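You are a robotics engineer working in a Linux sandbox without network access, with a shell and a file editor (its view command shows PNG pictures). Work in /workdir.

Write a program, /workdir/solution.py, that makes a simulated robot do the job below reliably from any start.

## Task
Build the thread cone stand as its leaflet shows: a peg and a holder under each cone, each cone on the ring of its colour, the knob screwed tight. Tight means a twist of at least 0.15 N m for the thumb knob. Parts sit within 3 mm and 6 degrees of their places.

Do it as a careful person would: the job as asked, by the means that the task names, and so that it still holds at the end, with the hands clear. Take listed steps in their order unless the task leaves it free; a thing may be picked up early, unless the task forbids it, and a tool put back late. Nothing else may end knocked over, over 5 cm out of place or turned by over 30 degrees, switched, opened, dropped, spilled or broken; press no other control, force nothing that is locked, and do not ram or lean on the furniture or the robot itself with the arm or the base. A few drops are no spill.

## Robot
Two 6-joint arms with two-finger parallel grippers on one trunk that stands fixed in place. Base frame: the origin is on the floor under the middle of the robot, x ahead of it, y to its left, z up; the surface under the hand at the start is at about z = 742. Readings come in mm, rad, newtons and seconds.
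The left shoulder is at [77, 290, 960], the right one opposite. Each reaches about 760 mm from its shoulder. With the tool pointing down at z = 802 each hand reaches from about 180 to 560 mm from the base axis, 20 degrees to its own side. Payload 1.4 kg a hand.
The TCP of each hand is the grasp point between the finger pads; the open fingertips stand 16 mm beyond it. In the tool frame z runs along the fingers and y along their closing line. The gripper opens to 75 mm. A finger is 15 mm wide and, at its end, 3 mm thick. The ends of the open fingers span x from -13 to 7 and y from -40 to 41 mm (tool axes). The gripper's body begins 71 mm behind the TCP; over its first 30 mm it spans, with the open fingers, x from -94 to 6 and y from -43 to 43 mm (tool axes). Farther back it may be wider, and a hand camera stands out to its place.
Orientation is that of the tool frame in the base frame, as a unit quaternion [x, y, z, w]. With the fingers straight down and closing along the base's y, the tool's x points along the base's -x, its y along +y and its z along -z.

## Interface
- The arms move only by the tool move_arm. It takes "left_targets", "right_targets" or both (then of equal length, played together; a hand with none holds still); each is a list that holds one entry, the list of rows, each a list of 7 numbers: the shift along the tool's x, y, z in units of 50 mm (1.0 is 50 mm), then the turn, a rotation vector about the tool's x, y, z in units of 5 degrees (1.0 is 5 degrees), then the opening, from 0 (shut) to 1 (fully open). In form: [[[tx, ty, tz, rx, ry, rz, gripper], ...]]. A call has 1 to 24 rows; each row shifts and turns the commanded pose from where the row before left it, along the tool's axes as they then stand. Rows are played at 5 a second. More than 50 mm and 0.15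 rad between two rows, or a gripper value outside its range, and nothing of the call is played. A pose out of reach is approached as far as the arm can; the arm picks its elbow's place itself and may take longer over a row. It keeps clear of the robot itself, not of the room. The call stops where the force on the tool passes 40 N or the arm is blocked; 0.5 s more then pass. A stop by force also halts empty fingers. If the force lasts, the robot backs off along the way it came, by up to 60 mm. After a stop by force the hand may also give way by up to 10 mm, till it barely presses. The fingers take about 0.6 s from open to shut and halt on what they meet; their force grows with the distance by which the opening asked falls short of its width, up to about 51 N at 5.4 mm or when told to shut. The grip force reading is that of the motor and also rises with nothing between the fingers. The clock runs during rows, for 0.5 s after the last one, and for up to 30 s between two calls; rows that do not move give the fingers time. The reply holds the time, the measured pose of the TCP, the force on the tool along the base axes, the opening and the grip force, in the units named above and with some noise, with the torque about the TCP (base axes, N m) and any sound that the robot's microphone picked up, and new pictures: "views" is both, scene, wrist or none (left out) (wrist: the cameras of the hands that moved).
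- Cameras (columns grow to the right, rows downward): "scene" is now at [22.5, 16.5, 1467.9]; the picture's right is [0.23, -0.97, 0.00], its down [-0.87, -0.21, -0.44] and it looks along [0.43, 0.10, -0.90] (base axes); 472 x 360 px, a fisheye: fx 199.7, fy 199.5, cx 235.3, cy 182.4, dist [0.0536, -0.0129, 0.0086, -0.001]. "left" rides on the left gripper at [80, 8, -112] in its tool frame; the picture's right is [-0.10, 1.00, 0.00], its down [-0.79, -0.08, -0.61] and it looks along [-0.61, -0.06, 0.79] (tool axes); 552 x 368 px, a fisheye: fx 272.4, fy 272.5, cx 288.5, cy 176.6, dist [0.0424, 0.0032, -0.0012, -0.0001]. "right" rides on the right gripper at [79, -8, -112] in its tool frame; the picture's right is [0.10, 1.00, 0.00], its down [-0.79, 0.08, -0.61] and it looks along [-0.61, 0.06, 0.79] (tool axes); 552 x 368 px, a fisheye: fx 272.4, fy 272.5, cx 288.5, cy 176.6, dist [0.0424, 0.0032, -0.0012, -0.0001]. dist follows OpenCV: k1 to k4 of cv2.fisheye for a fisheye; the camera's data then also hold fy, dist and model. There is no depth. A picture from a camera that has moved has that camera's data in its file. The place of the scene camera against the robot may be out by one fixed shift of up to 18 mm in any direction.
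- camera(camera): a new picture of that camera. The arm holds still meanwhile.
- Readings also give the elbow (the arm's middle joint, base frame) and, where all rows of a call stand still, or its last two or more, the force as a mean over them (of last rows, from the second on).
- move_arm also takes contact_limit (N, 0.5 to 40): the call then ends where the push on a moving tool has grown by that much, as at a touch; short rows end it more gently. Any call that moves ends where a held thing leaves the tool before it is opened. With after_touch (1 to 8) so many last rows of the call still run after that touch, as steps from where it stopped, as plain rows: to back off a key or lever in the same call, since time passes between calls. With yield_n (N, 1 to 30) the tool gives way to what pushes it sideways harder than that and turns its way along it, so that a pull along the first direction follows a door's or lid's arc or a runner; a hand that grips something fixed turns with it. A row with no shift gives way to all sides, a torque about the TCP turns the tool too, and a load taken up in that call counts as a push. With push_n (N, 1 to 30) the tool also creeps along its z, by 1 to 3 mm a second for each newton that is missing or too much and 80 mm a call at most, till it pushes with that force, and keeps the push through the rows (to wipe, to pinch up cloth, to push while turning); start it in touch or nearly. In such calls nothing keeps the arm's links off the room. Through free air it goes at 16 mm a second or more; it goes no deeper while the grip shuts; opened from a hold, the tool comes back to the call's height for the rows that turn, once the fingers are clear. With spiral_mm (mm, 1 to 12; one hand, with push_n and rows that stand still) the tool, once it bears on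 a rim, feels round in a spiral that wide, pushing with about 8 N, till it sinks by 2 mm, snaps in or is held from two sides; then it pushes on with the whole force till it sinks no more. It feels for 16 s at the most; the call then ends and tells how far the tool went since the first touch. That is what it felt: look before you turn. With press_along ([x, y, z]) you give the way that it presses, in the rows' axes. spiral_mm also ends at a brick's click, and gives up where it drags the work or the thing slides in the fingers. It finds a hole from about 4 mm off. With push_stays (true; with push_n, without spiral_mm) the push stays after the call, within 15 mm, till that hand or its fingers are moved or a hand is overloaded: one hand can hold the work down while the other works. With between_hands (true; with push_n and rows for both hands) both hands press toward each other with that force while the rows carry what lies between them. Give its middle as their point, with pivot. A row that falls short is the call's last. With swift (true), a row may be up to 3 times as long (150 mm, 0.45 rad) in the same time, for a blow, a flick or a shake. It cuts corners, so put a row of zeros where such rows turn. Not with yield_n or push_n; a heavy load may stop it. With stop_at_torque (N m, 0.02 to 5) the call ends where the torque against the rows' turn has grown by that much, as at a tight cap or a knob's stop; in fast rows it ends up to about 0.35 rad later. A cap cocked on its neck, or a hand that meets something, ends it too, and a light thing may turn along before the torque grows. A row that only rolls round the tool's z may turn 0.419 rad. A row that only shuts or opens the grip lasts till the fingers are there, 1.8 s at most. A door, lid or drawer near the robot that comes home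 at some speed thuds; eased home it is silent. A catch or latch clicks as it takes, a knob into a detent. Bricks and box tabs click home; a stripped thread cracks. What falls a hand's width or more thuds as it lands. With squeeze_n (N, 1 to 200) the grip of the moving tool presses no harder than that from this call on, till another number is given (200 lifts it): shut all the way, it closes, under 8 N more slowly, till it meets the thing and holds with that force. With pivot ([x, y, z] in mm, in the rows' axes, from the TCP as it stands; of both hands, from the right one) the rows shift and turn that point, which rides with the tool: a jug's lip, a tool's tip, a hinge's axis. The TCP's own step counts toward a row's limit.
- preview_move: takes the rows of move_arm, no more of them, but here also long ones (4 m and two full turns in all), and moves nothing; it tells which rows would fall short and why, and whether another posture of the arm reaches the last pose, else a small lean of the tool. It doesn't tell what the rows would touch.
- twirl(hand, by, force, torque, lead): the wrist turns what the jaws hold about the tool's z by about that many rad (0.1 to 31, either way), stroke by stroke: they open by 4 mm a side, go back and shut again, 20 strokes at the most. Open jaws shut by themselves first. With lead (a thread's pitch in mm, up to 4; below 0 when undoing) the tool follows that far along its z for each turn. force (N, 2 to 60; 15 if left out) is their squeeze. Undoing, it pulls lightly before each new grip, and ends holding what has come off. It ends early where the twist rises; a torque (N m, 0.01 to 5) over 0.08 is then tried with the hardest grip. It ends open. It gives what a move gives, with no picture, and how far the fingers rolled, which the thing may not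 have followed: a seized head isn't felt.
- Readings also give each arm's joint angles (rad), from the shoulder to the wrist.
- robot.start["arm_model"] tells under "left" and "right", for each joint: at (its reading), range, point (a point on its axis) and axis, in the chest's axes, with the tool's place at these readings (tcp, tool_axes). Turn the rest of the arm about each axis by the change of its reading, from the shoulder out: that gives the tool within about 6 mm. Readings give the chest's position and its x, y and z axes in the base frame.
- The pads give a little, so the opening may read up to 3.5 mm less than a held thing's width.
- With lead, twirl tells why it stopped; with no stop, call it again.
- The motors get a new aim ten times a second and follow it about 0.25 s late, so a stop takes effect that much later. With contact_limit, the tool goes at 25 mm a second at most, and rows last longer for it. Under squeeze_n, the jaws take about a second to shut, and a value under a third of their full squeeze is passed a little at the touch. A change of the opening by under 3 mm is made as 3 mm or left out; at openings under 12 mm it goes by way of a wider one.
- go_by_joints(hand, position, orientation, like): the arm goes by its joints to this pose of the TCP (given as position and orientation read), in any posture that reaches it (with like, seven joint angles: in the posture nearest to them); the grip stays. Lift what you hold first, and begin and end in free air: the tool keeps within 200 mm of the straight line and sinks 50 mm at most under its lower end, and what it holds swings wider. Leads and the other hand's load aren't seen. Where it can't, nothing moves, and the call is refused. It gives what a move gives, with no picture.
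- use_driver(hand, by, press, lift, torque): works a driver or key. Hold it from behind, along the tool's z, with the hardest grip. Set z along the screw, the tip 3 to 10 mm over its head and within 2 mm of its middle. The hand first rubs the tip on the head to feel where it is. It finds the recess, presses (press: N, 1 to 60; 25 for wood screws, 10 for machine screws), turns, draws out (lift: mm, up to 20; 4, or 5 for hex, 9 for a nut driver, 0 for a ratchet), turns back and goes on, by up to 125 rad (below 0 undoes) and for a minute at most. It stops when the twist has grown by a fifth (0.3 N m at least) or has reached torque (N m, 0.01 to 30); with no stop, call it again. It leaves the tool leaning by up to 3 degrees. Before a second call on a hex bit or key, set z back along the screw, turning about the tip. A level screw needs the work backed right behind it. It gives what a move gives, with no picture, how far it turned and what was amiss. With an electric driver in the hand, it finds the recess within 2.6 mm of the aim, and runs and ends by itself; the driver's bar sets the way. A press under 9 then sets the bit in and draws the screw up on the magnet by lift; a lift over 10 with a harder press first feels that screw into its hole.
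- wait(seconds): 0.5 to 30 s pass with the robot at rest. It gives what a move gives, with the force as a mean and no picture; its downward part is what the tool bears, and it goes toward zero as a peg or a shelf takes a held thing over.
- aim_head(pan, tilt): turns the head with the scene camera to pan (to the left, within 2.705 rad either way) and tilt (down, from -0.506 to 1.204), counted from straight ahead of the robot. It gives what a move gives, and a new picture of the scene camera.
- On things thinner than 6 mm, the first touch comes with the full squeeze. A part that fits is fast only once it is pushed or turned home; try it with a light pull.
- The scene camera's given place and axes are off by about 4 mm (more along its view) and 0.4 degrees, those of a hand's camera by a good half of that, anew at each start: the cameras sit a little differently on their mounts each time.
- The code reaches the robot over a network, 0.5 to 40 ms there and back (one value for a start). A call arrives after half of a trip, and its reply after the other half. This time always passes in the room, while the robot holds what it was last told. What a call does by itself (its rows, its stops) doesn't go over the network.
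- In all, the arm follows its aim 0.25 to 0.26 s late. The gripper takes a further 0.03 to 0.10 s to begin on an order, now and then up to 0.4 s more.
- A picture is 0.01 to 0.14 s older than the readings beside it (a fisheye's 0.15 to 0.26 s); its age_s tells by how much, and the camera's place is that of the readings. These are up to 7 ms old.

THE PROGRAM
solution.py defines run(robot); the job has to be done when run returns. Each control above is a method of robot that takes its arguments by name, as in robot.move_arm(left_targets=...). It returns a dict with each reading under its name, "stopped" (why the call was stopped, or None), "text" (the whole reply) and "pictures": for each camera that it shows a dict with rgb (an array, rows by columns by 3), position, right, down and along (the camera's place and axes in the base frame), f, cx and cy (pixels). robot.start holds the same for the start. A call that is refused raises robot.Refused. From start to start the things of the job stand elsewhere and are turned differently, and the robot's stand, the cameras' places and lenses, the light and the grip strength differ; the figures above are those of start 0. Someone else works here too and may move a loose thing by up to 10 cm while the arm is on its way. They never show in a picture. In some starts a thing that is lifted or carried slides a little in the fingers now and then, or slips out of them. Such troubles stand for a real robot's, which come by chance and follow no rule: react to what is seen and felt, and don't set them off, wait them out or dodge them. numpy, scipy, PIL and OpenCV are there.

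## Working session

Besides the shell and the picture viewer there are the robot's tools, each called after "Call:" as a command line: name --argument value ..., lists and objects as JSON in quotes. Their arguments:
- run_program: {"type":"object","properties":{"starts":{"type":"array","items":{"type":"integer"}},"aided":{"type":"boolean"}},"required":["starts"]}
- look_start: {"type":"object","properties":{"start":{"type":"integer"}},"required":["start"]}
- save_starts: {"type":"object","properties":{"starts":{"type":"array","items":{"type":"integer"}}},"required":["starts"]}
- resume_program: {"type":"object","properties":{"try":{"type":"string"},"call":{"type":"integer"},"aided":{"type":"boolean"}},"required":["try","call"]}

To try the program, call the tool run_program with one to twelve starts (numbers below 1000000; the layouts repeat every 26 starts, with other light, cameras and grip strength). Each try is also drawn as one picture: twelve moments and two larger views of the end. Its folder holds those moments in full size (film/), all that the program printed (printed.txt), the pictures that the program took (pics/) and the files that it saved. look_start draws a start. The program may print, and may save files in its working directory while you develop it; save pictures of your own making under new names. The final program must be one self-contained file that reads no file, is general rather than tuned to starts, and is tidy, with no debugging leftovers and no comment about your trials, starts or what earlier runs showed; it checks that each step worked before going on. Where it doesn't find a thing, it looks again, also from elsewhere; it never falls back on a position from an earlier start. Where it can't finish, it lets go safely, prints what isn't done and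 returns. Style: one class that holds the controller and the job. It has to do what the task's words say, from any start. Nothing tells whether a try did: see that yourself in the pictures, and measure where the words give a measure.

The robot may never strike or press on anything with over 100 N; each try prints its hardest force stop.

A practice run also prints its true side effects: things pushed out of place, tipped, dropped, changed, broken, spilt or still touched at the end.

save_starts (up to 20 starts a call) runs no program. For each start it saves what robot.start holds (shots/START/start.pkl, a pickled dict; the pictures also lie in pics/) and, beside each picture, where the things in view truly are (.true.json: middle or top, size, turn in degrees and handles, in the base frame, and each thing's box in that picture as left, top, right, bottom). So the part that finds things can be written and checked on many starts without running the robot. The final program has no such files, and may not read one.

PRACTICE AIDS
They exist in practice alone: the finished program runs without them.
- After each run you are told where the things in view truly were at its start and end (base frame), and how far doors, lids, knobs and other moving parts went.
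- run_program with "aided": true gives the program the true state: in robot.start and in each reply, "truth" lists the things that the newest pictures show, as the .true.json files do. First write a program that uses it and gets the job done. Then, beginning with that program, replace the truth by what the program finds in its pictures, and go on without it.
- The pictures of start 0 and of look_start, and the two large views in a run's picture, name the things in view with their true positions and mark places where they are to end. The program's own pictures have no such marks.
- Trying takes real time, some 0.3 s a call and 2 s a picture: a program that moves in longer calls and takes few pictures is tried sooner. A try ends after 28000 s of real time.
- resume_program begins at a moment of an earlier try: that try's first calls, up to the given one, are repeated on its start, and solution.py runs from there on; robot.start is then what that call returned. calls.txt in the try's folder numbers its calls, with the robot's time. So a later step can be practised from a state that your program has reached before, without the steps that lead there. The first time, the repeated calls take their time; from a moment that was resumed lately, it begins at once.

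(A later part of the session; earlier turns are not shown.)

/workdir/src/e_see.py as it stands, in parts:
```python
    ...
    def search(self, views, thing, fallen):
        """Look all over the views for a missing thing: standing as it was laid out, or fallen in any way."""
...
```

```bash
cd /workdir; cat src/f_job.py
```

```text
    # ------------------------------------------------------------------------------------------------ handling

    def take_hold(self, arm, part, grip):
        """Come down on a part till the tool has the pose grip in the part's frame, and shut the fingers."""
        self.line(arm, shift(8 * Z) @ part.pose @ grip)
        self.line(arm, part.pose @ grip, speed=0.2)
        self.settle(arm, part.pose @ grip)
        self.move(arm, gap=0, hold=3, squeeze_n=KINDS[part.kind].squeeze)
        off = origin(inverse(self.tool(arm)) @ part.pose @ grip)
        self.held = Record(arm=arm, part=part, pose=shift(off * [1, 0, 1]) @ inverse(grip))
        self.note('gripped', off, self.gap(arm), self.reading[arm.name + '_grip_force'])  #dbg
        if not self.grips():
            raise RuntimeError(f"the fingers missed the {name(part)}")

    def pick(self, arm, part, grip):
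        """Take a part and lift it clear."""
        self.travel(arm, joints_for(arm, shift(hover_height(part.kind) * Z) @ part.pose @ grip), open_gap(part.kind))
        self.inspect(arm, part)
        self.take_hold(arm, part, grip)
        self.line(arm, shift(35 * Z) @ self.tool(arm), speed=0.3)
        self.check_hold(self.look(arm))

    def open_fingers(self, arm, gap):
        """Take the load off the arm, so that it doesn't spring, and open its fingers."""
        self.move(arm, [self.joints(arm)], hold=0)
        self.move(arm, [self.joints(arm)], gap, hold=3)
        arm.lag = np.zeros(6)

    def let_go(self):
        """Leave the held part where it is and rise clear of it."""
        arm, part = self.held.arm, self.held.part
        part.pose, self.held = self.held_pose() if self.grips() else None, None
        self.open_fingers(arm, open_gap(part.kind))
        close = self.look(arm)
        self.line(arm, shift(hover_height(part.kind) * Z) @ self.tool(arm))
        return [close, self.look(arm)]

    def aim_at(self, seat):
        """Look from above a seat: where the held part has to go, by the base and by what stands there already."""
        kind, view = self.held.part.kind, self.look(self.held.arm)
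        mouth = origin(seat) + KINDS[kind].entry * Z
        self.find_base_again(view, mouth)
        self.check_hold(view)
        goal, mouth = self.base.pose @ seat, carry(self.base.pose, mouth)
        for thing in self.things:
            if thing.kind == KINDS[kind].onto and thing.seat is not None and np.allclose(origin(thing.seat - seat)[:2], 0):
                foot = self.base.pose @ shift(origin(seat) * [1, 1, 0] + MAST_FOOT * Z)
                found = locate([view], thing, self.known(thing), foot, [0.3, 0.3, 0.5, 1, 1, 1])
                off = carry(found.pose @ inverse(thing.pose), mouth) - mouth
                self.note('onto', off, found.score, found.shown, 'err', self.error(thing, thing.pose, 1), '->', self.error(thing, found.pose, 1))  #dbg
                if found.score > GONE:
                    goal = shift(off * [1, 1, 0]) @ goal
        return goal

    def bring(self, seat):
        """Carry the held part to just above its seat. Returns the seat as it is turned to suit, and the way to lean."""
        arm, part = self.held.arm, self.held.part
        spec = KINDS[part.kind]
        seats = seat @ turn(Z, np.arange(spec.sides) * 2 * np.pi / spec.sides)
        score, ways = self.rate_fits(arm, part, self.base.pose @ seat, inverse(seat) @ seats @ inverse(self.held.pose))
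        best = stroke(score > 0)[0] if part.kind == "knob" else score.argmax()
        self.note('bring', name(part), score[best], ways[best])  #dbg
        if score[best] < 0:
            raise RuntimeError(f"the {name(part)} can't be fitted as it is held")
        self.travel(arm, joints_for(arm, shift((spec.clear + 22) * Z) @ self.base.pose @ seats[best] @ inverse(self.held.pose)))
        return seats[best], ways[best]

    def height_over(self, goal):
        return origin(self.held_pose() - goal)[2]

    def hook_in(self, goal, way, aside):
        """Lean the part so that its rim catches in the opening, draw it to the middle and stand it up."""
        spec, arm, across = KINDS[self.held.part.kind], self.held.arm, np.cross(Z, way)
        mouth = shift(spec.entry * Z + aside * across) @ goal
        draw = np.sign(spec.drag) * way

        def at(height, along, lean):
            return shift(height * Z + along * draw) @ about(origin(mouth), turn(across, lean * spec.lean)) @ mouth

        back, tool = -abs(spec.drag), inverse(self.held.pose)
        self.line(arm, at(spec.clear - spec.entry + 12, back, 1) @ tool, speed=0.4)
        self.settle(arm, at(spec.clear - spec.entry + 12, back, 1) @ tool, 2.5)
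        self.line(arm, at(4, back, 1) @ tool, speed=0.2)
        self.settle(arm, at(4, back, 1) @ tool, 1.2)
        self.trace('hover', mouth, draw)  #dbg
        self.bear([(at(z, back, 1), -push * Z) for z, push in ((2, 0), (0, 0), (0, 1.2), (0, 2.5))])
        self.trace('touch', mouth, draw)  #dbg
        for force in (0.8, 1.3, 1.8, 2.3):
            off = origin(self.held_pose() - mouth)
            if off[2] < -3 or off @ draw > 6:
                break
            toward = unit(max(1 - off @ draw, 2.5) * draw - off @ across * across)
            self.bear([(at(-1, 0, 1), force * (toward + side * across) - 2.5 * Z) for side in (0, 0.5, -0.5, 0)])
            self.trace(f'drag {force}', mouth, draw)  #dbg
        self.bear([(at(-1 - 3 * share, 0, 1 - share), (1 - share) * draw - 3 * Z) for share in np.arange(1, 7) / 6])
        self.trace('upright', mouth, draw)  #dbg

    def press(self, goal, push):
        """Press the part down with a force, rocking it a little so that it can't jam."""
        here = shift(max(self.height_over(goal), -5) * Z) @ goal
        rocks = turn(Z, np.arange(7) * 1.2)[:, :3, 0] * np.array([0.5, 1, 1, 1, 1, 0.5, 0])[:, None]
        stopped = self.bear([(here, force * (0.1 * rock - Z)) for rock, force in zip(rocks, np.linspace(push - 3, push, 7))])
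        self.trace(f'push {push:.0f}', goal, X)  #dbg
        return stopped

    def push_home(self, goal):
        """Press the part into its place with a force that grows till it is there, and fades slowly."""
        for push in range(10, KINDS[self.held.part.kind].push + 1, 5):
            if self.press(goal, push) or self.height_over(goal) < -2:
                break
        here = shift(origin(self.held_pose() - goal)) @ goal
        self.bear([(here, -force * Z) for force in np.linspace(push, 1, push // 4 + 1)[1:]])
        self.trace('eased', goal, X)  #dbg

    def slide_down(self, goal):
        """Lower the part along its peg."""
        start = origin(self.held_pose() - goal)
        self.bear([(shift([*start[:2], z]) @ goal, -Z) for z in np.linspace(start[2], 2, int(start[2] / 8) + 2)[1:]])
        self.trace('slid', goal, X)  #dbg

    def engage(self, seat, way):
        """Get the held part started in or on what takes it. Returns its goal."""
        arm, part = self.held.arm, self.held.part
        spec = KINDS[part.kind]
        for aside in (0, 0, 1.5, -1.5, 3, -3):
            goal = self.aim_at(seat)
            if part.kind == "knob":
                if self.start_thread(goal):
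                    return goal
            elif spec.lean:
                self.hook_in(goal, way, aside)
                if self.height_over(goal) > spec.entry - 8:
                    self.press(goal, 7)
            else:
                self.settle(arm, shift((spec.clear + 22) * Z) @ goal @ inverse(self.held.pose))
                self.line(arm, shift(10 * Z) @ goal @ inverse(self.held.pose))
            if part.kind != "knob" and self.height_over(goal) < spec.entry - 3:
                return goal
            self.note('MISSED')  #dbg
            arm.lag = np.zeros(6)
            self.line(arm, shift((spec.clear + 22) * Z) @ goal @ inverse(self.held.pose))
        raise RuntimeError(f"the {name(part)} did not go in")

    def sits_right(self, views, part, seat):
        """See where a part is that has been let go at its seat."""
        self.find_base_again(views[-1], origin(seat))
        part.pose = self.base.pose @ seat
        found = locate(views, part, self.known(part), part.pose, [0.7, 0.7, 6, 1.5, 1.5, 2])
        off = origin(found.pose - part.pose)
        self.note('VERIFY', name(part), off, found.score, found.shown, 'true', self.true_seat(part, seat))  #dbg
        part.pose = found.pose if found.score > GONE else None
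        return found.score > GONE and off[2] < 3

    def fit(self, seat):
        """Put the held part in its seat on the base and let go of it."""
        part, arm = self.held.part, self.held.arm
        seat, way = self.bring(seat)
        goal = self.engage(seat, way)
        if part.kind == "knob":
            self.screw(goal)
        else:
            if KINDS[part.kind].entry > 20:
                self.slide_down(goal)
            self.push_home(goal)
        self.sits_right(self.let_go(), part, seat)
        part.seat = seat
        self.set_base(self.base.pose)

    def start_thread(self, goal):
        """Set the knob on the stud and stir it till it drops onto the thread. Returns whether it did."""
        arm, entry = self.held.arm, KINDS["knob"].entry
        self.line(arm, shift((entry + 6) * Z) @ goal @ inverse(self.held.pose), speed=0.2)
        self.settle(arm, shift((entry + 6) * Z) @ goal @ inverse(self.held.pose), 0.8)
        self.trace('hover', goal, X)  #dbg
        self.bear([(shift((entry + z) * Z) @ goal, -push * Z) for z, push in ((3, 0), (0, 0), (0, 1.5), (0, 3))])
        self.trace('touch', goal, X)  #dbg
        for force in (0.8, 1.6, 0.8, 0):
            self.bear([(shift((entry - 2) * Z) @ goal, force * way - 3 * Z) for way in turn(Z, np.arange(8) * np.pi / 4)[:, :3, 0]])
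            self.trace('stir', goal, X)  #dbg
        return self.height_over(goal) < entry - 1

    def twist(self):
        return self.reading[self.held.arm.name + "_torque"][2]

    def screw(self, goal):
        """Turn the knob down stroke by stroke with a light grip, and when it stops, tighten it with a hard one."""
        arm, part, grip = self.held.arm, self.held.part, inverse(self.held.pose)
        step = 2 * np.pi / KINDS["knob"].sides
        first, count = stroke(self.rate_fits(arm, part, goal, turn(Z, np.arange(KINDS["knob"].sides) * step) @ grip)[0] > 0)
        start, end = first * step, (first - count + 1) * step
        stiff = False
        self.note('stroke', np.degrees([start, end]))  #dbg
        angle = start - start % (2 * np.pi)
        for _ in range(60):
            here = shift(self.height_over(goal) * Z) @ goal
            if stiff:
                while angle > end and self.twist() < TIGHT:
                    angle -= 0.035 if self.twist() > STIFF else 0.1
                    self.bear([(here @ turn(Z, angle), -3 * Z)])
                    self.trace('tighten', here @ turn(Z, angle), X)  #dbg
                if self.twist() >= TIGHT:
                    return
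            else:
                self.bear([(here @ turn(Z, a), -3 * Z) for a in np.linspace(angle, end, int(abs(angle - end) / 0.13) + 2)[1:]])
                self.trace('turned', goal @ turn(Z, end), X)  #dbg
            stiff, angle = self.twist() > STIFF, start
            self.open_fingers(arm, 46)
            here = shift(self.height_over(goal) * Z) @ goal
            self.follow(arm, joints_for(arm, shift(3 * Z) @ goal @ turn(Z, np.linspace(end, start, 12)[1:]) @ grip))
            self.settle(arm, shift(3 * Z) @ goal @ turn(Z, start) @ grip, 1)
            self.knob_truth(arm)  #dbg
            self.move(arm, gap=0, hold=3, squeeze_n=200 if stiff else 10)
        raise RuntimeError("the knob does not get tight")

    def set_down(self, spot):
        """Stand the held part on the table."""
        arm, tool = self.held.arm, inverse(self.held.pose)
        self.travel(arm, joints_for(arm, shift(40 * Z) @ spot @ tool))
        self.line(arm, shift(6 * Z) @ spot @ tool)
        self.bear([(shift(z * Z) @ spot, -push * Z) for z, push in ((3, 0), (0, 0), (0, 1.5), (0, 3))])
        self.let_go()

    def relay(self, part, goals):
        """Move a part that can't be fitted from where it is to a free spot from which it can."""
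        spots = grid(np.arange(250, 600, 35), np.arange(-420, 421, 35), [self.table])
        room = room_at(spots + 12 * Z, self.known(part)) - max(np.hypot(x, y) + r for x, y, _, r in KINDS[part.kind].balls)
        detour = (np.linalg.norm(spots - origin(part.pose), axis=1) + np.linalg.norm(spots - origin(goals[0]), axis=1)
                  + np.abs(spots[:, 0] - 380) - 3 * np.minimum(room, 90))
        picks = [self.rate_picks(arm, part, part.pose) for arm in self.arms]
        self.foreseen = self.still_to_come(part.kind)
        fits = [np.max([self.rate_fits(arm, part, goal, grip_poses(part.kind, TILTS))[0].max(1) for goal in goals], 0)
                for arm in self.arms]
        best = None
        for count, index in enumerate(index for index in np.argsort(detour) if room[index] > 25):
            spot = shift(spots[index]) @ turn(Z, self.random.uniform(0, 2 * np.pi))
            there = [self.rate_picks(arm, part, spot) for arm in self.arms]
            onward = max(np.minimum(scores.max(1), fit).max() for (scores, _), fit in zip(there, fits))
            for arm, (pick_scores, pick_tools), (set_scores, set_tools) in zip(self.arms, picks, there):
                scores = np.minimum(pick_scores.max(1), set_scores.max(1)) - np.abs(TILTS - 0.2) + onward
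                k = scores.argmax()
                if np.isfinite(scores[k]) and (best is None or scores[k] > best[0]):
                    grip = inverse(part.pose) @ pick_tools[k, pick_scores[k].argmax()]
                    best = scores[k], arm, grip, set_tools[k, set_scores[k].argmax()] @ inverse(grip)
            if best and count >= 15:
                break
        self.foreseen = []
        if best is None:
            raise RuntimeError(f"the {name(part)} can't be brought to its place")
        _, arm, grip, spot = best
        self.note('RELAY', name(part), arm.name, origin(part.pose), origin(spot), best[0])  #dbg
        self.pick(arm, part, grip)
        self.set_down(spot)

    # ------------------------------------------------------------------------------------------------ the steps

    def open_seats(self, kind):
        """The seats of a kind of part that are still empty, by the colour of their ring."""
        places = RINGS if kind in ("peg", "holder", "cone") else {None: (0, 0)}
        seats = {colour: shift([*at, KINDS[kind].foot]) for colour, at in places.items()}
        taken = [thing.seat for thing in self.things if thing.kind == kind and thing.seat is not None]
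        return {colour: seat for colour, seat in seats.items() if not any(np.allclose(origin(seat - other), 0) for other in taken)}

    def still_to_come(self, kind):
        """The parts that will stand on the base by the time that this kind has its turn."""
        return [new_thing(earlier, self.base.pose @ seat) for earlier in list(KINDS)[:list(KINDS).index(kind)]
                for seat in self.open_seats(earlier).values()]

    def free_hemmed_in(self):
        """Move parts out of places where the growing stand would bar the way to them."""
        for part in [thing for thing in self.known() if thing.kind in ("holder", "cone", "cross", "knob")]:
            if np.linalg.norm(origin(part.pose - self.base.pose)) < 250:
                self.foreseen = self.still_to_come(part.kind)
                best = max(self.rate_picks(arm, part, part.pose)[0].max() for arm in self.arms)
                self.foreseen = []
                if best < 0 <= max(self.rate_picks(arm, part, part.pose)[0].max() for arm in self.arms):
                    self.relay(part, [self.base.pose @ seat for colour, seat in self.open_seats(part.kind).items()
                                      if part.colour in (None, colour)])

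    def fit_next(self, kind):
        """Fit one more part of a kind: of those that suit each other, the pair whose seat is farthest away."""
        seats = self.open_seats(kind)
        parts = [thing for thing in self.loose() if thing.kind == kind and thing.pose is not None]
        if not parts:
            raise RuntimeError(f"no {kind} is to be seen")
        goals = [self.base.pose @ seat for seat in seats.values()]
        plans = self.plan(parts, goals)
        scores = np.array([[-1000 if part.colour not in (None, colour) else plans[i, j].score if (i, j) in plans else -30
                            for j, colour in enumerate(seats)] for i, part in enumerate(parts)])
        i, j = max(zip(*linear_sum_assignment(-scores)), key=lambda pair: min(scores[pair], 25) + 0.05 * goals[pair[1]][0, 3])
        if (i, j) not in plans:
            return self.relay(parts[i], goals[j:j + 1])
        plan = plans[i, j]
        self.note('=====', name(plan.part), plan.arm.name, np.degrees(plan.tilt), plan.score, origin(plan.part.pose), list(seats)[j])  #dbg
        self.pick(plan.arm, plan.part, plan.grip)
        self.fit(list(seats.values())[j])

    def recover(self):
        """After a step has gone wrong: get the hands clear and see anew where everything is."""
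        if self.held and not self.grips():
            self.let_go()
        if self.held:
            raise SystemExit
        self.survey()

    def build(self):
        self.get_bearings()
        self.survey()
        self.report()  #dbg
        self.free_hemmed_in()
        mishaps = 0
        for kind in KINDS:
            while self.open_seats(kind):
                try:
                    self.fit_next(kind)
                except RuntimeError as trouble:
                    self.note('TROUBLE', trouble)  #dbg
                    mishaps += 1
                    if mishaps > 3:
                        raise
                    self.recover()
                    self.report()  #dbg
```

```bash
cd /workdir; cat dev/aided.py; for f in b.sh c.sh n.sh m0.py m6.py ed.py L.py V.py st.py dry.py fake.py; do echo "--- $f"; cat dev/$f; done; ls runs | tail -30; nproc; free -g
```

```text
import pickle,time,traceback
np.set_printoptions(precision=1,suppress=True,linewidth=220)
KN={'cone stand base':'base','spool peg':'peg','cone holder':'holder','square mast':'mast','thread guide cross':'cross','thumb knob':'knob','peg holder':'rack','cone stand leaflet':'leaflet'}
def tkind(t): return KN.get(t['name'],'cone' if 'thread cone' in t['name'] else None)
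def tpose(t):
    k=tkind(t); H=KINDS[k].height if k in KINDS else t['foot_top_z'][1]-t['foot_top_z'][0]
    return shift([*t['centre'][:2],(t['centre'][2]-H/2+t['foot_top_z'][0])/2])@turn(Z,np.radians(t['yaw']))
class Spy:
    def __init__(s,r): s.r=r; s.start=r.start; s.Refused=r.Refused; s.n=0; s.truth=r.start.get('truth',[]); s.pics=[]; s.job=None; s.last=r.start
    def __getattr__(s,k):
        f=getattr(s.r,k)
        def g(**kw):
            out=f(**kw); s.n+=1
            if 'clock' in out: s.last=out
            if out.get('pictures'):
                s.truth=out.get('truth',[]); j=s.job
                for c,p in out['pictures'].items():
                    s.pics.append(dict(n=s.n,cam=c,pic=p,truth=s.truth,state=j.state(),reading={a:b for a,b in s.last.items() if a not in('pictures','truth')}))
            if k=='move_arm' or k=='twirl':
                t=[l for l in out['text'].split('\n') if not l.startswith(('left_','right_','chest','head','clock','left j','right j','stops so far'))]
                if t: s.job.note('   TEXT',t)
            return out
        return g
class Dev(ConeStandJob):
    def __init__(s,robot):
        s.f=open('notes.txt','w'); s.robot=Spy(robot); s.robot.job=s; s.marks={}
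        if robot.start.get('clock',1)==0: ConeStandJob.__init__(s,s.robot)
    def state(s): return pickle.dumps({k:v for k,v in s.__dict__.items() if k not in('robot','f','reading','views','marks')})
    def note(s,*a): print(f"{s.robot.n:4d} {s.robot.last['clock']:6.1f}",*[f'{v:.2f}' if isinstance(v,float) else v for v in a],file=s.f,flush=True)
    def mark(s): s.marks[s.robot.n]=s.state()
    def trace(s,tag,goal,way):
        d=origin(s.held_pose()-goal); h=s.held.arm.name; s.mark()
        s.note('  ',tag,np.array([d@way,d@np.cross(Z,way),d[2]]),'rot',np.degrees(rotation_vector(s.held_pose()@inverse(goal))),'F',s.reading[h+'_ft_force'],'T',s.reading[h+'_torque'])
    def fit_next(s,kind): s.mark(); s.note('MARK',kind); return ConeStandJob.fit_next(s,kind)
    def dump(s):
        for k in range(0,len(s.robot.pics),50): pickle.dump(s.robot.pics[k:k+50],open(f'pics{k//50}.pkl','wb'))
        pickle.dump(s.marks,open('marks.pkl','wb'))
    def load(s,run,n):
        s.__dict__.update(pickle.loads(pickle.load(open(f'/workdir/runs/{run}/marks.pkl','rb'))[n])); s.robot.n=n; s.reading=s.robot.wait(seconds=0.5); s.views=[]
class Aided(Dev):
    def near(s,part,pose=None):
        P=origin(part.pose if pose is None else pose)-origin(getattr(s,'drift',np.eye(4))@s.base.pose-s.base.pose)
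        c=[t for t in s.robot.truth if tkind(t)==part.kind and (part.colour is None or part.colour in t['name'])]
        return min(c,key=lambda t:np.linalg.norm(origin(tpose(t))-P)) if c else None
    def trace(s,tag,goal,way):
        Dev.trace(s,tag,goal,way)
        if s.SEE:
            s.move(s.held.arm,hold=1); v=s.look(s.held.arm); part=s.held.part; t=s.near(part); b=s.near(s.base)
            if t and b:
                d=carry(s.drift0,t['centre'])-carry(goal,KINDS[part.kind].height/2*Z)
                s.note('        true mid',np.array([d@way,d@np.cross(Z,way),d[2]]),'tilt',t['tilt'],'base',b['centre'],b['yaw'])
    SEE=False
    def aim_at(s,seat):
        g=Dev.aim_at(s,seat); s.drift0=getattr(s,'drift',None); return g
    def true(s,t):
        b=[u for u in s.robot.truth if tkind(u)=='base']
        if b: s.drift=s.base.pose@inverse(tpose(b[0]))
        return carry(s.drift,t['centre'])
    def error(s,part,pose,top=0):
        t=s.near(part,pose)
        if not t: return '?'
        return f"{carry(pose,KINDS[part.kind].height/2*Z)-s.true(t)} tilt {np.degrees(np.arccos(pose[2,2].clip(-1,1))):.1f}/{t['tilt']}"
    def true_seat(s,part,seat):
        t=s.near(part); b=s.near(s.base)
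        return t and b and f"{carry(inverse(tpose(b)),t['centre'])-KINDS[part.kind].height/2*Z-origin(seat)} tilt {t['tilt']} base {b['centre']} {b['yaw']}"
    def knob_truth(s,arm):
        if not s.robot.truth: return
        s.look(arm); T={tkind(t):t for t in s.robot.truth}
        if 'knob' in T and 'cross' in T: s.note('   KNOB',np.subtract(T['knob']['centre'],T['cross']['centre'])-18.5*Z,T['knob']['yaw'],T['knob']['tilt'],T['cross']['yaw'])
    def report(s):
        T={}
        for p in s.robot.pics[-8:]: T.update({(t['name'],tuple(np.round(t['centre']))):t for t in p['truth']})
        s.robot.truth=list(T.values()); o=[]
        for t in s.loose():
            u=t.pose is not None and s.near(t)
            o.append(name(t)+':MISSING' if t.pose is None else f"{t.kind[:2]}{np.linalg.norm(middle(t)-s.true(u)):.0f}" if u else '?')
        s.note('REPORT',*o)
def run(robot):
    job=Aided(robot)
    try: main(job)
    except (Exception,SystemExit): job.note(traceback.format_exc()[-900:])
    finally: job.dump()
--- b.sh
cd /workdir; cat src/[a-f]_*.py dev/aided.py $1 > solution.py; python -c "import ast;ast.parse(open('solution.py').read())"
--- c.sh
# usage: c.sh run from to  (compact trace)
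sed 's/\[ */[/g; s/  */ /g; s/ \]/]/g' /workdir/runs/$1/notes.txt | awk -v a=$2 -v b=$3 '$1>=a && $1<=b' | cut -d' ' -f2,4- | sed 's/ T \[[^]]*\]$//; s/,//g; s/\.0\b//g' | awk '/true mid/{$1="";$2="";$3=""; printf " |%s",$0; next} {printf "\n%s",$0}' | sed 's/  */ /g' | cut -c1-${4:-170}; echo
--- n.sh
# usage: n.sh run [grep pattern]
sed 's/\[ */[/g; s/  */ /g; s/ T \[[^]]*\]$//' /workdir/runs/$1/notes.txt | grep -E "${2:-.}" | cut -c1-${3:-200}
--- m0.py
def main(job): job.build()
--- m6.py
def main(job):
    job.SEE=True
    job.get_bearings(); job.survey(); job.report()
    while job.open_seats('peg'):
        try: job.fit_next('peg')
        except RuntimeError as e:
            job.note('TROUBLE',e); job.recover()
            if job.reading['clock']>450: break
--- ed.py
def sub(f,a,b):
    f='/workdir/'+f; s=open(f).read(); assert s.count(a)==1,(f,a,s.count(a)); open(f,'w').write(s.replace(a,b,1))
def between(f,a,b,new):
    f='/workdir/'+f; s=open(f).read(); i=s.index(a); j=s.index(b,i+1) if b else len(s); open(f,'w').write(s[:i]+new+s[j:])
--- L.py
import sys,os,time,pickle,glob
os.environ.setdefault('OMP_NUM_THREADS','1')
_src=''.join(open(f).read() for f in sorted(glob.glob('/workdir/src/[a-f]_*.py')))+open('/workdir/dev/aided.py').read()
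open('/tmp/_all.py','w').write(_src); exec(compile(_src,'/tmp/_all.py','exec'))
def pics(run): return [p for f in sorted(glob.glob(f'/workdir/runs/{run}/pics*.pkl')) for p in pickle.load(open(f,'rb'))]
def jobat(p):
    j=ConeStandJob.__new__(ConeStandJob); j.__dict__.update(pickle.loads(p['state'])); j.reading=p['reading']; j.note=lambda *a:print(*a); return j
def save(name,ims,cols=3,sc=1.0):
    ims=[cv2.resize(np.ascontiguousarray(i),None,fx=sc,fy=sc,interpolation=cv2.INTER_CUBIC if sc>=1 else cv2.INTER_AREA) for i in ims]
    h=max(i.shape[0] for i in ims); w=max(i.shape[1] for i in ims); M=np.zeros(((len(ims)+cols-1)//cols*h,cols*w,3),np.uint8)
    for k,i in enumerate(ims): M[k//cols*h:k//cols*h+i.shape[0],k%cols*w:k%cols*w+i.shape[1]]=i
    cv2.imwrite(f'/workdir/v/{name}.png',M[...,::-1])
--- V.py
import sys; sys.path.insert(0,'/workdir/dev')
exec(open('/workdir/dev/L.py').read())
import json
from lay import things as laythings
def tthings(T):
    out=[]
    for t in T:
        k=tkind(t)
        if k is None: continue
        P=tpose(t)
        if k=='leaflet': P=P@turn(Z,np.pi/2)
        th=new_thing(k,P,t['name'].split()[0] if k=='cone' else None); th.t=t; out.append(th)
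    return out
def wire(view,things,sc=1,img=None,col=(255,0,255),gamma=1):
    if img is None: img=cv2.resize((255*(view.rgb/255.)**gamma).astype(np.uint8),None,fx=sc,fy=sc,interpolation=cv2.INTER_CUBIC)
    for th in things:
        for pc in getattr(th,'pieces',None) or SHAPES[th.kind]:
            F=th.pose; eye=np.r_[carry(inverse(F),origin(view.pose)),1]
            fr=(pc.sides@eye)>0
            for e in pc.ends[fr[:,0]!=fr[:,1]]:
                n=max(1,int(np.linalg.norm(e[0]-e[1])/6))
                u=project(view,carry(F,np.linspace(e[0],e[1],n+1)))
                if np.abs(u).max()<900: cv2.polylines(img,[np.round(((u+.5)*sc-.5)*16).astype(np.int32)],False,col,1,cv2.LINE_8,4)
    return img
def crop(img,c,r):
    return cv2.getRectSubPix(img,(2*r,2*r),(float(c[0]),float(c[1])))
STARTS=(27,29,33,35,38,40,48)
def data(s): return pickle.load(open(f'/workdir/dev/data_{s}.pkl','rb'))
def target(d):
    T=tthings(d['truth']); return min([t for t in T if t.kind in KINDS],key=lambda t:np.linalg.norm(origin(t.pose-d['tool'])[:2]))
def tone_ref(D,cam):
    out=[]
    for d in [d for d in D if d['cam']==cam][8:12] or [D[0]]:
        v=new_view(d['pic'],d['pose']); hit=origin(v.pose)+v.cells*((740-v.pose[2,3])/np.minimum(v.cells[...,2:],-1e-3))
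        m=(hit[...,0]>200)&(hit[...,0]<650)&(np.abs(hit[...,1])<450)
        if cam!='scene': m[70:]=False
        out.append(v.tone[::2,::2][m])
    return np.median(np.vstack(out),0)
def setup(d,ref):
    v=new_view(d['pic'],d['pose'],ref); T=tthings(d['truth'])
    if not any(t.kind=='rack' for t in T):
        m=[t for t in T if t.kind=='mast']
        if m: T.append(new_thing('rack',m[0].pose@shift([-97.5,0,-6])))
    T.append(new_thing('trunk',np.eye(4)))
    if d['tool'] is not None: T.append(Record(kind='hand',pose=d['tool'],pieces=hand_pieces(d['gap'])))
    for t in T: t.depths=depths(origin(v.pose),v.cells,[t])
    return v,T
def dots(j,view,thing,r=None,out=260,pose=None):
    pose=thing.pose if pose is None else pose
    line=outline(view,thing,pose[None]); others=depth_map(view,j.known(thing)); wide=1.5*line.pixel
    inner=project(view,line.points-np.minimum(wide,line.depth)[:,None]*line.outward); outer=project(view,line.points+wide[:,None]*line.outward)
    shown=in_picture(view,outer)&(np.minimum(at_cells(others,inner),at_cells(others,outer))>line.away-4-2*wide)
    a,b=sample(view.tone,inner),sample(view.tone,outer); lk=likeness(a,line.tints); ct=np.minimum((((a-b)/[0.13,0.13,0.35])**2).sum(1),1)
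    u=project(view,line.points); c=(u.min(0)+u.max(0))/2; r=r or np.ptp(u,axis=0).max()/2+10; sc=out/2/r
    img=cv2.warpAffine((255*(view.rgb/255.)**.7).astype(np.uint8),np.array([[sc,0,out/2-sc*c[0]],[0,sc,out/2-sc*c[1]]]),(out,out),flags=cv2.INTER_CUBIC)
    for p,s,l,k in zip(u,shown,lk,ct):
        cv2.circle(img,tuple(np.round(((p-c)*sc+out/2)*16).astype(int).tolist()),20,(128,128,128) if not s else (255,0,255) if l<.5 else (0,255,255) if k<.5 else (255,255,255),-1,cv2.LINE_AA,4)
    return img
--- st.py
exec(open('/workdir/dev/V.py').read())
ims=[]
def report(j,T,d,tag):
    o=[]
    for t in j.things[1:]:
        if t.pose is None: o.append(name(t)+':MISSING'); continue
        c=[u for u in T if u.kind==t.kind and u.colour==t.colour]
        if not c: continue
        u=min(c,key=lambda u:np.linalg.norm(middle(u)-middle(t))); e=np.linalg.norm((middle(t)-middle(u)-d)[:2])
        o.append(f"{t.kind[:2]}{e:.0f}"+('T' if t.pose[2,2]<.9 else '')+(f"/{np.degrees(heading(inverse(u.pose)@t.pose)):.0f}" if t.kind=='base' else '')+(f"({SC[id(t)]:.2f})".replace('0.','.') if id(t) in SC else ''))
    print(tag,*o); SC.clear()
for s in eval(sys.argv[1]):
    D=data(s); st=pickle.load(open(f'/workdir/shots/{s%26}/start.pkl','rb')); j=ConeStandJob(Record(start=st)); SC={}
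    def note(*a):
        if a[0]=='SEARCH' and len(a)>3: SC[id([t for t in j.known() if np.allclose(middle(t),a[3])][0])]=a[5]
        else: print(*a)
    j.note=note
    T=tthings(laythings(s%26)); t0=time.time(); v=j.balance('scene',new_view(D[0]['pic'],D[0]['pose'])); j.take_stock([v],j.things[1:4])
    d=origin(j.base.pose-[t for t in T if t.kind=='base'][0].pose); print(s,time.time()-t0,SC.values())
    for t in j.known(j.trunk): t.pose=shift(-d)@t.pose
    j.table-=d[2]; t0=time.time()
    V=[j.balance(x['cam'],new_view(x['pic'],x['pose'],[Record(kind='hand',pose=x['tool'],pieces=hand_pieces(x['gap']))])) for x in [D[i] for i in (1,8,9,16,17,18,23,24)]]
    j.take_stock(V,[j.rack]+j.loose())
    report(j,T,0,f'   {time.time()-t0:.1f}s')
save('a',[wire(v,j.known(j.trunk),1) for v in V],3,1)
--- dry.py
# kinematic dry run of solution.py
import pickle,sys,json,numpy as np,os
os.chdir('/tmp')
G={}; exec(open('/workdir/solution.py').read(),G)
sys.path.insert(0,'/workdir/dev'); from lay import things
from scipy.spatial.transform import Rotation as Rot
class Fake:
    def __init__(s,n):
        s.start=pickle.load(open(f'/workdir/shots/{n}/start.pkl','rb')); s.start['truth']=things(n); s.s=dict(s.start); s.t=0
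        s.P={h:(np.array(s.s[h+'_position']),Rot.from_quat(s.s[h+'_orientation']).as_matrix()) for h in('left','right')}
    def move_arm(s,**k):
        for h in s.P:
            for r in k.get(h+'_targets',[[]])[0]:
                p,R=s.P[h]; r=np.array(r); s.P[h]=(p+R@r[:3]*50,R@Rot.from_rotvec(np.radians(r[3:6]*5)).as_matrix()); s.t+=.2
                q=G['ik'](h,*s.P[h])
                if q is None: print('row out of reach',h,s.P[h][0])
                else: s.s[h+'_joint angles']=q
                s.s[h+'_position']=s.P[h][0]; s.s[h+'_orientation']=Rot.from_matrix(s.P[h][1]).as_quat(); s.s[h+'_mean force']=[0,0,0]
        s.t+=.5; s.s['clock']=s.t; return dict(s.s)
    def camera(s,camera): return {'pictures':{camera:s.start['pictures'][camera]}}
    def __getattr__(s,n): return lambda **k: dict(s.s)
f=Fake(int(sys.argv[1])); G['run'](f); print('dry ok',f.t)
--- fake.py
import sys,os,time
sys.path.insert(0,'/workdir/dev'); os.makedirs('/tmp/fk'+sys.argv[1],exist_ok=True); os.chdir('/tmp/fk'+sys.argv[1])
exec(open('/workdir/solution.py').read())
from lay import things
class Fake:
    Refused=ValueError
    def __init__(s,n):
        s.start=pickle.load(open(f'/workdir/shots/{n}/start.pkl','rb')); s.start['truth']=things(n); s.r=dict(s.start); s.t=0
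        s.T={h:shift(s.r[h+'_position'])@turn(Rotation.from_quat(s.r[h+'_orientation']).as_rotvec()) for h in SIDES}
    def move_arm(s,**kw):
        for h in SIDES:
            for r in kw.get(h+'_targets',[[]])[0]:
                r=np.array(r); assert np.linalg.norm(r[:3])<=1 and np.linalg.norm(r[3:6])*5<=np.degrees(.15)
                s.T[h]=s.T[h]@shift(r[:3]*50)@turn(np.radians(r[3:6]*5)); s.t+=.2
            s.r[h+'_position']=origin(s.T[h]).tolist(); s.r[h+'_orientation']=Rotation.from_matrix(s.T[h][:3,:3]).as_quat().tolist()
        s.t+=.5; s.r.update(clock=s.t,text='',stopped=None,pictures={}); return dict(s.r)
    def camera(s,camera): return dict(pictures={camera:s.start['pictures'][camera]},truth=s.start['truth'])
    def aim_head(s,**k): return {**s.r,**s.camera('scene')}
class A(Aided):
    def sight_base(s,v,sp): return inverse(s.base.pose)@v.pose,1.
    def inspect(s,*a): pass
    def check_hold(s,*a): pass
    def verify(s,*a): pass
    def bear(s,steps,**k): return Aided.bear(s,[(p,np.zeros(3)) for p,*f in steps],**k)
for n in sys.argv[1:]:
    t0=time.time(); job=A(Fake(int(n)))
    try: main(job)
    except SystemExit: print(n,'ok',job.robot.n,round(job.robot.last['clock']),round(time.time()-t0),[l[12:60] for l in open('notes.txt') if 'RELAY' in l])
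    except Exception: print(n,traceback.format_exc()[-500:])
013_start11
014_start11
015_start11
016_start0
016_start11
016_start3
017_start11
018_start11
019_start11
020_start11
021_start11
022_start11
023_start27
023_start29
023_start33
023_start35
023_start38
023_start40
023_start48
024_start11
024_start30
024_start31
025_start30
025_start31
026_start11
026_start30
026_start31
026_start32
026_start34
026_start36
2
               total        used        free      shared  buff/cache   available
Mem:               3           0           3           0           0           3
Swap:              0           0           0
```

```bash
cd /workdir; sh dev/c.sh 026_start34 157 278 | cut -c1-260
```

```text
157 base 0.15 [1.8 1.1 2.] [-0. 0. 0.1]
157 VERIFY peg [-0.5 -0.5 -3.6] 0.55 0.86 true [-1. -1. 0.5] tilt 3 base [390 -78 745] -90
157 MARK peg
157 ===== peg left 60.00 32.21 [570. 143.6 748.] red
159 inspect [0.7 -1.3 0.4] 0.89 0.58 err [-0.9 -0.9 -2.1] tilt 0/0
162 gripped [-1.2 0.1 -0.3] 8.60 52.10
164 hold [2.1 -0.5 0.8] [-0.4 -0.1 -0.] 0.84 0.73 err [-1.1 -0. -1.2] tilt 1/2 -> [-1.2 -2.3 -0.4] tilt 1.3/2 gap 8.80
164 bring peg 32.64 [0.7 -0.7 0.]
166 base 0.52 [-2.2 -1.4 -0.4] [0.2 0.1 -0.3]
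166 hold [0.5 0.2 0.4] [0. -0. 0.] 0.76 0.73 err [0.4 -1.3 -1.1] tilt 0.3/1 -> [0.9 -1.5 -0.7] tilt 0.3/1 gap 8.80
168 hover [-2.7 -0.4 3.8] rot [8.9 8.8 -0.2] F [-0.8 -0.3 -0.4] | [5.6 -1.4 3.5] tilt 12 base [390 -78 745] -90.00
171 touch [-4.2 -0.3 0.] rot [9.2 9.3 0.3] F [-0.2 -0.5 4.2] | [4.2 -1.4 -0.5] tilt 12 base [390 -78 745] -90.00
174 drag 0.8 [-1.1 0.8 -0.8] rot [9.2 9. 0.6] F [-1 1.2 2.2] | [7.1 -0. -1.5] tilt 12 base [390 -78 745] -90.00
177 drag 1.3 [1. 0.3 -0.8] rot [8.8 8.9 0.5] F [1.6 -2.4 -0.3] | [9.2 -0.8 -1.5] tilt 12 base [390 -78 745] -90.00
180 drag 1.8 [1. 1.7 -2.] rot [9.1 8.8 0.9] F [-0.9 0.2 -0.1] | [9.2 0.7 -2.5] tilt 12 base [390 -78 745] -90.00
183 drag 2.3 [1.4 -1.2 -1.9] rot [8.7 8.9 0.2] F [2.1 -0.6 -0.6] | [9.9 -0.1 -2.5] tilt 12 base [390 -78 745] -90.00
186 upright [2.6 -0.3 -3.1] rot [-0.2 0.5 0.5] F [1.9 -1.9 0.6] | [-0. 0. -2.5] tilt 0 base [390 -78 745] -90.00
189 push 7 [0.6 -3. 14.8] rot [-0.3 0.3 0.1] F [2.2 -1.9 4.4] | [0. 1. 14.5] tilt 0 base [390 -78 745] -90.00
192 push 10 [-0.6 -2.2 12.5] rot [-0.3 0.5 -0.2] F [0.7 -1.4 7.8] | [-1. 1. 13.5] tilt 1 base [390 -78 745] -90.00
195 push 15 [-3.9 -0.9 8.1] rot [0.1 1.1 -0.2] F [-0.3 -1.8 10.5] | [-1. 1. 9.5] tilt 2 base [390 -78 745] -90.00
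198 TEXT ["left hand out of reach approached as far as the arm can: row 2 (row 2: the arm would meet the robot's body; short by 15 mm and 0.052 rad)"]
198 push 20 [-5.1 -0.1 3.9] rot [0.4 1.3 -0.2] F [1.3 -2.7 14.2] | [-1. 2. 5.5] tilt 3 base [390 -78 745] -90.00
201 TEXT ["left hand out of reach approached as far as the arm can: row 2 (row 2: the arm would meet the robot's body; short by 9 mm and 0.035 rad)"]
201 push 25 [-4.9 0.7 0.6] rot [0.7 1.2 -0.4] F [-1.6 -4.2 19.3] | [-1. 2. 4.5] tilt 3 base [390 -78 745] -90.00
204 TEXT ["left hand out of reach approached as far as the arm can: row 2 (row 2: the arm would meet the robot's body; short by 20 mm and 0.07 rad)"]
204 push 30 [-4.3 -0.2 0.9] rot [0.4 1. -0.5] F [-3.9 -2.1 23.1] | [-1. 2. 4.5] tilt 3 base [390 -78 745] -90.00
207 eased [9.9 2.3 16.] rot [1.2 -5.3 -0.5] F [1.3 -3 -6.7] | [-1. 2. 13.5] tilt 4 base [391 -74 751] -91.00
215 NO BASE 0.00
215 VERIFY peg [0.3 0.2 2.] 0.00 0.23 true [0.2 104.4 0.5] tilt 1 base [394 -61 745] -93
215 MARK peg
215 ===== peg left 20.00 45.62 [595.6 241.2 748.] yellow
217 inspect [-0.6 1.1 -0.] 0.92 0.87 err [20. 11.6 -0.5] tilt 0/0
222 gripped [0.1 -0.1 -1.1] 9.00 53.10
224 hold [2.8 -0.2 0.2] [-0. -0.1 0.] 0.76 0.52 err [19.5 10.8 -0.] tilt 0.2/0 -> [22.4 10.5 0.2] tilt 0.2/0 gap 8.80
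224 bring peg 32.91 [-0.5 0.9 0.]
226 base 0.49 [4. 16.7 0.2] [-0. 0.2 -3.1]
226 hold [-0.4 0. 0.5] [-0. 0.1 -0.] 0.63 0.52 err [0.6 -2. -2.9] tilt 0.7/1 -> [0.4 -1.6 -2.5] tilt 0.6/1 gap 9.00
232 hover [-1.3 0.3 1.3] rot [-10.6 -6. -0.1] F [-0.1 1.9 -0.2] | [10.8 2.2 3.5] tilt 13 base [394 -61 745] -93.00
235 touch [0.1 0.7 -2.2] rot [-10.5 -5.9 0.1] F [0.8 1.1 1.7] | [12.5 1.2 -0.5] tilt 12 base [394 -61 745] -93.00
238 drag 0.8 [1.5 0.4 -2.3] rot [-11. -6. 0.1] F [0.7 -0.6 3.2] | [13.9 1.6 -0.5] tilt 13 base [394 -61 745] -93.00
241 drag 1.3 [2. 1.4 -1.9] rot [-10.9 -6. -0.3] F [3.4 -4.2 2.9] | [14.7 1.1 -0.5] tilt 13 base [394 -61 745] -93.00
244 drag 1.8 [3.5 -0.1 -2.2] rot [-10.6 -5.9 0.2] F [0.2 -1.6 2.8] | [16.1 1.5 -0.5] tilt 13 base [394 -61 745] -93.00
247 drag 2.3 [4.3 1.1 -2.6] rot [-10.5 -5.8 -0.] F [-0.1 0.2 3.4] | [17. 1. -0.5] tilt 13 base [394 -61 745] -93.00
250 upright [6.3 1.3 -4.] rot [0.4 0.8 -0.] F [-0.6 2.5 1.1] | [6.7 1.2 0.5] tilt 1 base [394 -61 745] -93.00
253 push 7 [-4.2 4. 13.8] rot [0.3 0.6 -0.] F [-1.5 1.3 7] | [-4.3 5.3 18.5] tilt 0 base [394 -61 745] -93.00
256 push 10 [-3.8 4.4 14.] rot [0.8 0.8 0.1] F [0.3 1.1 9] | [-4.3 5.3 18.5] tilt 0 base [394 -61 745] -93.00
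259 push 15 [-4.5 3.2 13.7] rot [0.5 0.7 -0.1] F [0.9 -1.1 15.9] | [-5.3 5.3 18.5] tilt 0 base [394 -61 745] -93.00
262 push 20 [-5.1 3.4 13.4] rot [0.5 0.9 -0.1] F [-1.4 0.4 18.4] | [-5.3 5.3 18.5] tilt 0 base [394 -61 745] -93.00
265 push 25 [-7. 5.9 10.9] rot [0.9 0.9 -0.3] F [0.1 -1.1 24.4] | [-5.3 5.3 18.5] tilt 0 base [394 -61 745] -93.00
268 push 30 [-8.5 5.5 4.2] rot [1. 1.5 -0.] F [-2.5 1.4 27.8] | [-4.3 4.3 18.5] tilt 1 base [394 -61 745] -93.00
271 eased [-4.6 2.4 10.] rot [-0.9 -0.5 0.3] F [0 1.4 1.1] | [-5.3 5.3 18.5] tilt 1 base [394 -61 745] -93.00
278 base 0.47 [0.9 0.4 0.4] [-0.1 0. 0.1]
278 VERIFY peg [-1.8 -1.4 -8.3] 0.63 0.84 true [6.3 9. 13.5] tilt 14 base [394 -61 745] -93
```

View /workdir/start0/pics/000_scene.png

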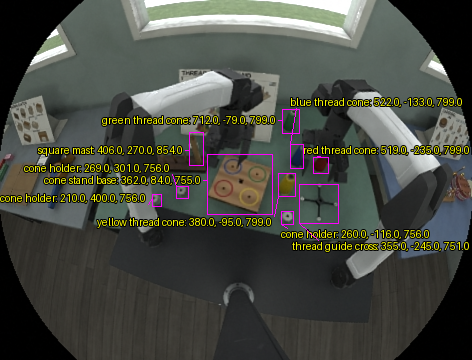

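```bash
cd /workdir; cat dev/lay.py; cat > /tmp/p.py <<'E'
import re,sys,numpy as np
def vec(s): return np.array([float(x) for x in s.replace(',',' ').split()])
for s in (11,30,31,32,34,36):
    L=open(f'/workdir/runs/026_start{s}/notes.txt').read().split('\n'); o=''
    for i,l in enumerate(L):
        if '=====' in l: o+=f"\n{s} {l.split()[4][0]}{l.split()[5][:3]}:"
        m=re.search(r'(push \d+|hover|touch|upright|eased) \[(.*?)\].*F \[(.*?)\]',l)
        if m:
            t=[re.search(r'true mid \[(.*?)\] tilt (\d+)',x) for x in L[i+1:i+3]]; t=[x for x in t if x]
            if not t: continue
            r=vec(m[2]); tr=vec(t[0][1])
            if m[1] in('hover','touch'):
                rot=np.radians(np.linalg.norm(vec(re.search(r'rot \[(.*?)\]',l)[1])[:2])); tr=tr-47.5*np.array([np.sin(rot),0,np.cos(rot)-1])
                if m[1]=='touch': o+=f" touch rd {r[0]:.1f},{r[2]:.1f} err {(r-tr)[0]:.1f},{(r-tr)[1]:.1f},{(r-tr)[2]:.1f} |"
            else: o+=f" {m[1][-2:]}:{vec(m[3])[2]:.0f}N {r[2]:.1f}/{tr[2]:.0f}"
    print(o,end='')
E
python /tmp/p.py
```

```text
import json,pickle,numpy as np
def things(s):
    out={}
    for c in ('scene','left','right'):
        for t in json.load(open(f'/workdir/shots/{s}/pics/000_{c}.true.json'))['things']:
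            out[(t['name'],tuple(t['centre']))]=t
    return list(out.values())
if __name__=='__main__':
  for s in range(26):
    d=pickle.load(open(f'/workdir/shots/{s}/start.pkl','rb'))
    T=things(s)
    print('---',s,len(T),'L',d['left_position'],'R',d['right_position'],d['head pan, tilt'])
    short={'cone stand base':'base','spool peg':'peg','cone holder':'hold','square mast':'mast','thread guide cross':'cross','thumb knob':'knob'}
    o=[]
    for t in sorted(T,key=lambda t:t['name']):
        n=short.get(t['name'],t['name'].split()[0])
        c=t['centre']
        o.append(f"{n}({c[0]:.0f},{c[1]:.0f}"+(f",z{t['foot_top_z'][0]:.0f},y{t['yaw']:.0f}" if n in('base','mast','cross') else '')+(f",T{t['tilt']}" if t['tilt'] else '')+")")
    print(' '.join(o))

11 l0.0: touch rd -3.4,0.6 err 2.5,-1.4,-0.0 | ht:4N -2.7/-4  7:8N 13.4/12 10:9N 7.1/6 15:14N 0.8/-0 20:22N 1.3/-0 25:25N 0.9/-0 30:28N -0.8/-0 ed:2N -0.1/-0
11 l50.: touch rd -4.5,0.7 err 0.8,1.2,0.0 | ht:2N -3.6/-4  7:8N 13.9/14 10:8N 13.2/12 15:11N 8.7/8 20:15N -1.3/-0 25:24N -5.8/-0 ed:3N -0.3/-0
11 l0.0: touch rd -3.5,-1.4 err -2.7,1.2,0.9 | ht:2N -5.6/-6  7:4N 7.8/8 10:8N 0.4/-0 15:16N 0.3/-0 20:20N 0.3/-0 25:26N 0.0/-0 30:29N -3.2/-0 ed:2N -2.0/-0
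11 l10.: touch rd -0.5,2.7 err -2.1,0.5,2.1 | ht:4N 1.5/-0  7:3N 19.4/18 touch rd -2.7,-2.5 err -1.9,0.7,-0.1 | ht:5N -3.5/-4  7:5N 12.9/14 10:10N 10.7/10 15:12N 2.7/2 20:19N -0.1/-0 25:25N -1.2/-0 30:28N -5.6/-0 ed:1N -2.3/-0
30 l30.: touch rd -2.1,-1.7 err -2.3,1.3,-0.2 | ht:3N -4.2/-4  7:6N 10.0/10 10:8N -0.6/0 15:14N -0.8/0 20:20N -2.3/0 ed:3N -0.8/0
30 l-20: touch rd -3.2,-0.6 err -0.6,1.1,-0.3 | ht:2N -4.1/-4  7:6N 13.1/14 10:11N 12.0/14 15:12N 5.1/6 20:19N -0.9/0 25:24N -2.8/0 ed:3N -0.9/0
30 l20.: touch rd 0.3,-3.5 err -0.4,-1.4,-1.0 | ht:2N -3.9/-4  7:6N 12.4/12 10:10N 9.7/10 15:11N -0.2/0 20:22N -0.9/0 25:26N -2.0/-0 ed:1N -0.6/0
30 l10.: touch rd -0.2,-1.9 err 2.4,0.3,-1.5 | ht:3N -4.5/-4  7:4N 11.4/12 10:6N 8.4/10 15:9N -1.3/0 20:20N -1.5/-0 25:23N -3.5/0 ed:-1N -2.6/0
31 l40.: touch rd -2.6,0.1 err -6.8,-0.8,-0.5 | ht:3N -2.1/0  7:9N 16.2/18 touch rd -2.6,-0.7 err -6.6,-0.7,-1.3 | ht:4N -3.1/0  7:7N 15.2/18 touch rd -2.2,-1.1 err -6.3,-0.1,-1.7 | ht:4N -3.2/0  7:8N 14.9/18 10:12N 15.4/18 15:16N 14.9/18 20:22N 13.7/18 25:25N 8.2/18 30:3N -33.3/-24 ed:3N -35.6/-24
31 l50.: touch rd -3.6,0.2 err -6.6,-1.6,-0.5 | ht:4N -2.9/0  7:8N 15.6/18 touch rd -2.9,-0.8 err -7.2,2.3,-1.5 | ht:7N -4.0/0  7:8N 15.2/18 touch rd -3.3,-0.3 err -8.6,1.6,-0.9 | ht:6N -3.7/0  7:8N 15.6/18 touch rd -1.0,-0.4 err -10.0,2.3,-1.0 | ht:5N -3.4/0  7:9N 15.4/18 touch rd -1.7,0.2 err -11.3,1.5,-0.4 | ht:4N -2.9/0  7:7N 15.4/18 touch rd -2.3,-0.8 err -12.8,3.4,-0.5 | ht:4N -4.3/0  7:10N 14.3/18 10:12N 14.5/18 15:18N 12.9/18 20:0N -31.0/-24 ed:2N -35.3/-24
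31 l-10: touch rd -3.4,-2.1 err -2.8,-0.3,-2.8 | ht:2N -5.5/-2  7:6N 11.2/14 10:8N 9.1/12 15:13N -2.2/0 ed:1N -2.6/0
31 l30.: touch rd 0.9,-4.6 err -2.3,-0.9,-1.1 | ht:3N -6.3/-4  7:6N 7.6/8 10:11N 6.0/8 15:13N -1.4/0 20:20N -3.3/0 ed:2N -2.7/0
32 l30.: touch rd -2.1,-2.6 err -1.9,-0.6,-0.2 | ht:2N -5.2/-4  7:4N 6.7/6 10:8N 0.4/0 15:16N 0.0/0 20:19N -1.2/-0 25:24N -4.9/-0 ed:3N -0.4/0
32 l50.: touch rd -2.5,0.0 err 1.9,1.5,-0.6 | ht:3N -3.6/-4  7:6N 13.3/12 10:8N 10.3/10 15:11N 0.8/0 20:20N -1.2/0 25:2N -1.1/0 ed:2N -0.5/0
32 l10.: touch rd -0.0,-2.7 err 0.3,1.0,-0.3 | ht:5N -5.0/-4  7:6N 8.3/8 10:9N -0.2/0 15:16N 0.1/0 20:21N 0.1/0 25:25N -1.5/-0 30:29N -8.9/-0 ed:4N -3.8/0
32 l20.: touch rd -1.6,-2.1 err -1.3,0.6,0.3 | ht:3N -5.1/-6  7:5N 8.4/8 10:9N 0.5/0 15:15N 0.5/0 20:21N 0.5/0 25:26N -1.3/0 30:30N -5.7/0 ed:3N 0.1/0
34 l30.: touch rd -3.9,-1.0 err 2.3,0.7,-1.7 | ht:4N -4.5/-4  7:6N 11.9/14 10:8N 9.5/10 15:11N -1.3/0 20:19N -3.6/0 ed:2N -1.4/0
34 l30.: touch rd -4.3,3.0 err 1.2,-1.8,2.3 | ht:4N -4.3/-6  7:4N 4.0/2 10:10N 2.9/0 15:16N 2.2/0 20:20N 0.7/0 25:25N -0.5/0 30:30N -5.1/0 ed:2N 2.2/0
34 l60.: touch rd -4.2,0.0 err 2.4,1.1,-0.7 | ht:1N -3.1/-2  7:4N 14.8/14 10:8N 12.5/14 15:10N 8.1/10 20:14N 3.9/6 25:19N 0.6/4 30:23N 0.9/4 ed:-7N 16.0/14
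34 l20.: touch rd 0.1,-2.2 err -2.5,-0.5,-2.7 | ht:1N -4.0/0  7:7N 13.8/18 10:9N 14.0/18 15:16N 13.7/18 20:18N 13.4/18 25:24N 10.9/18 30:28N 4.2/18 ed:1N 10.0/18
36 l20.: touch rd -3.0,-2.7 err -2.5,-1.0,-1.3 | ht:3N -4.1/-2  7:7N 10.6/12 10:7N 3.2/4 15:15N 0.1/0 20:19N -0.5/0 25:24N -2.5/0 ed:0N -1.4/0
36 l60.: touch rd -3.1,-0.3 err 1.8,0.8,-1.0 | ht:5N -4.1/-4  7:6N 13.9/14 10:9N 11.8/12 15:13N 3.8/6 20:21N -1.9/0 25:10N -2.9/0 ed:6N -2.0/0
36 l20.: touch rd -1.0,-0.7 err -4.6,-0.1,-2.3 | ht:6N -2.3/0  7:8N 15.6/18 touch rd -2.3,-5.3 err -5.1,-0.8,-2.9 | ht:3N -6.8/-4  7:8N 11.3/14 10:10N 3.1/6 15:15N 1.9/4 20:20N -3.5/0 ed:2N -3.5/0
36 l10.: touch rd -0.6,-3.4 err -0.4,0.6,-2.0 | ht:2N -5.2/-4  7:4N 9.4/12 10:6N 3.5/6 15:12N -1.3/0 20:18N -1.1/0 25:23N -2.5/0 ed:2N -1.8/0
```

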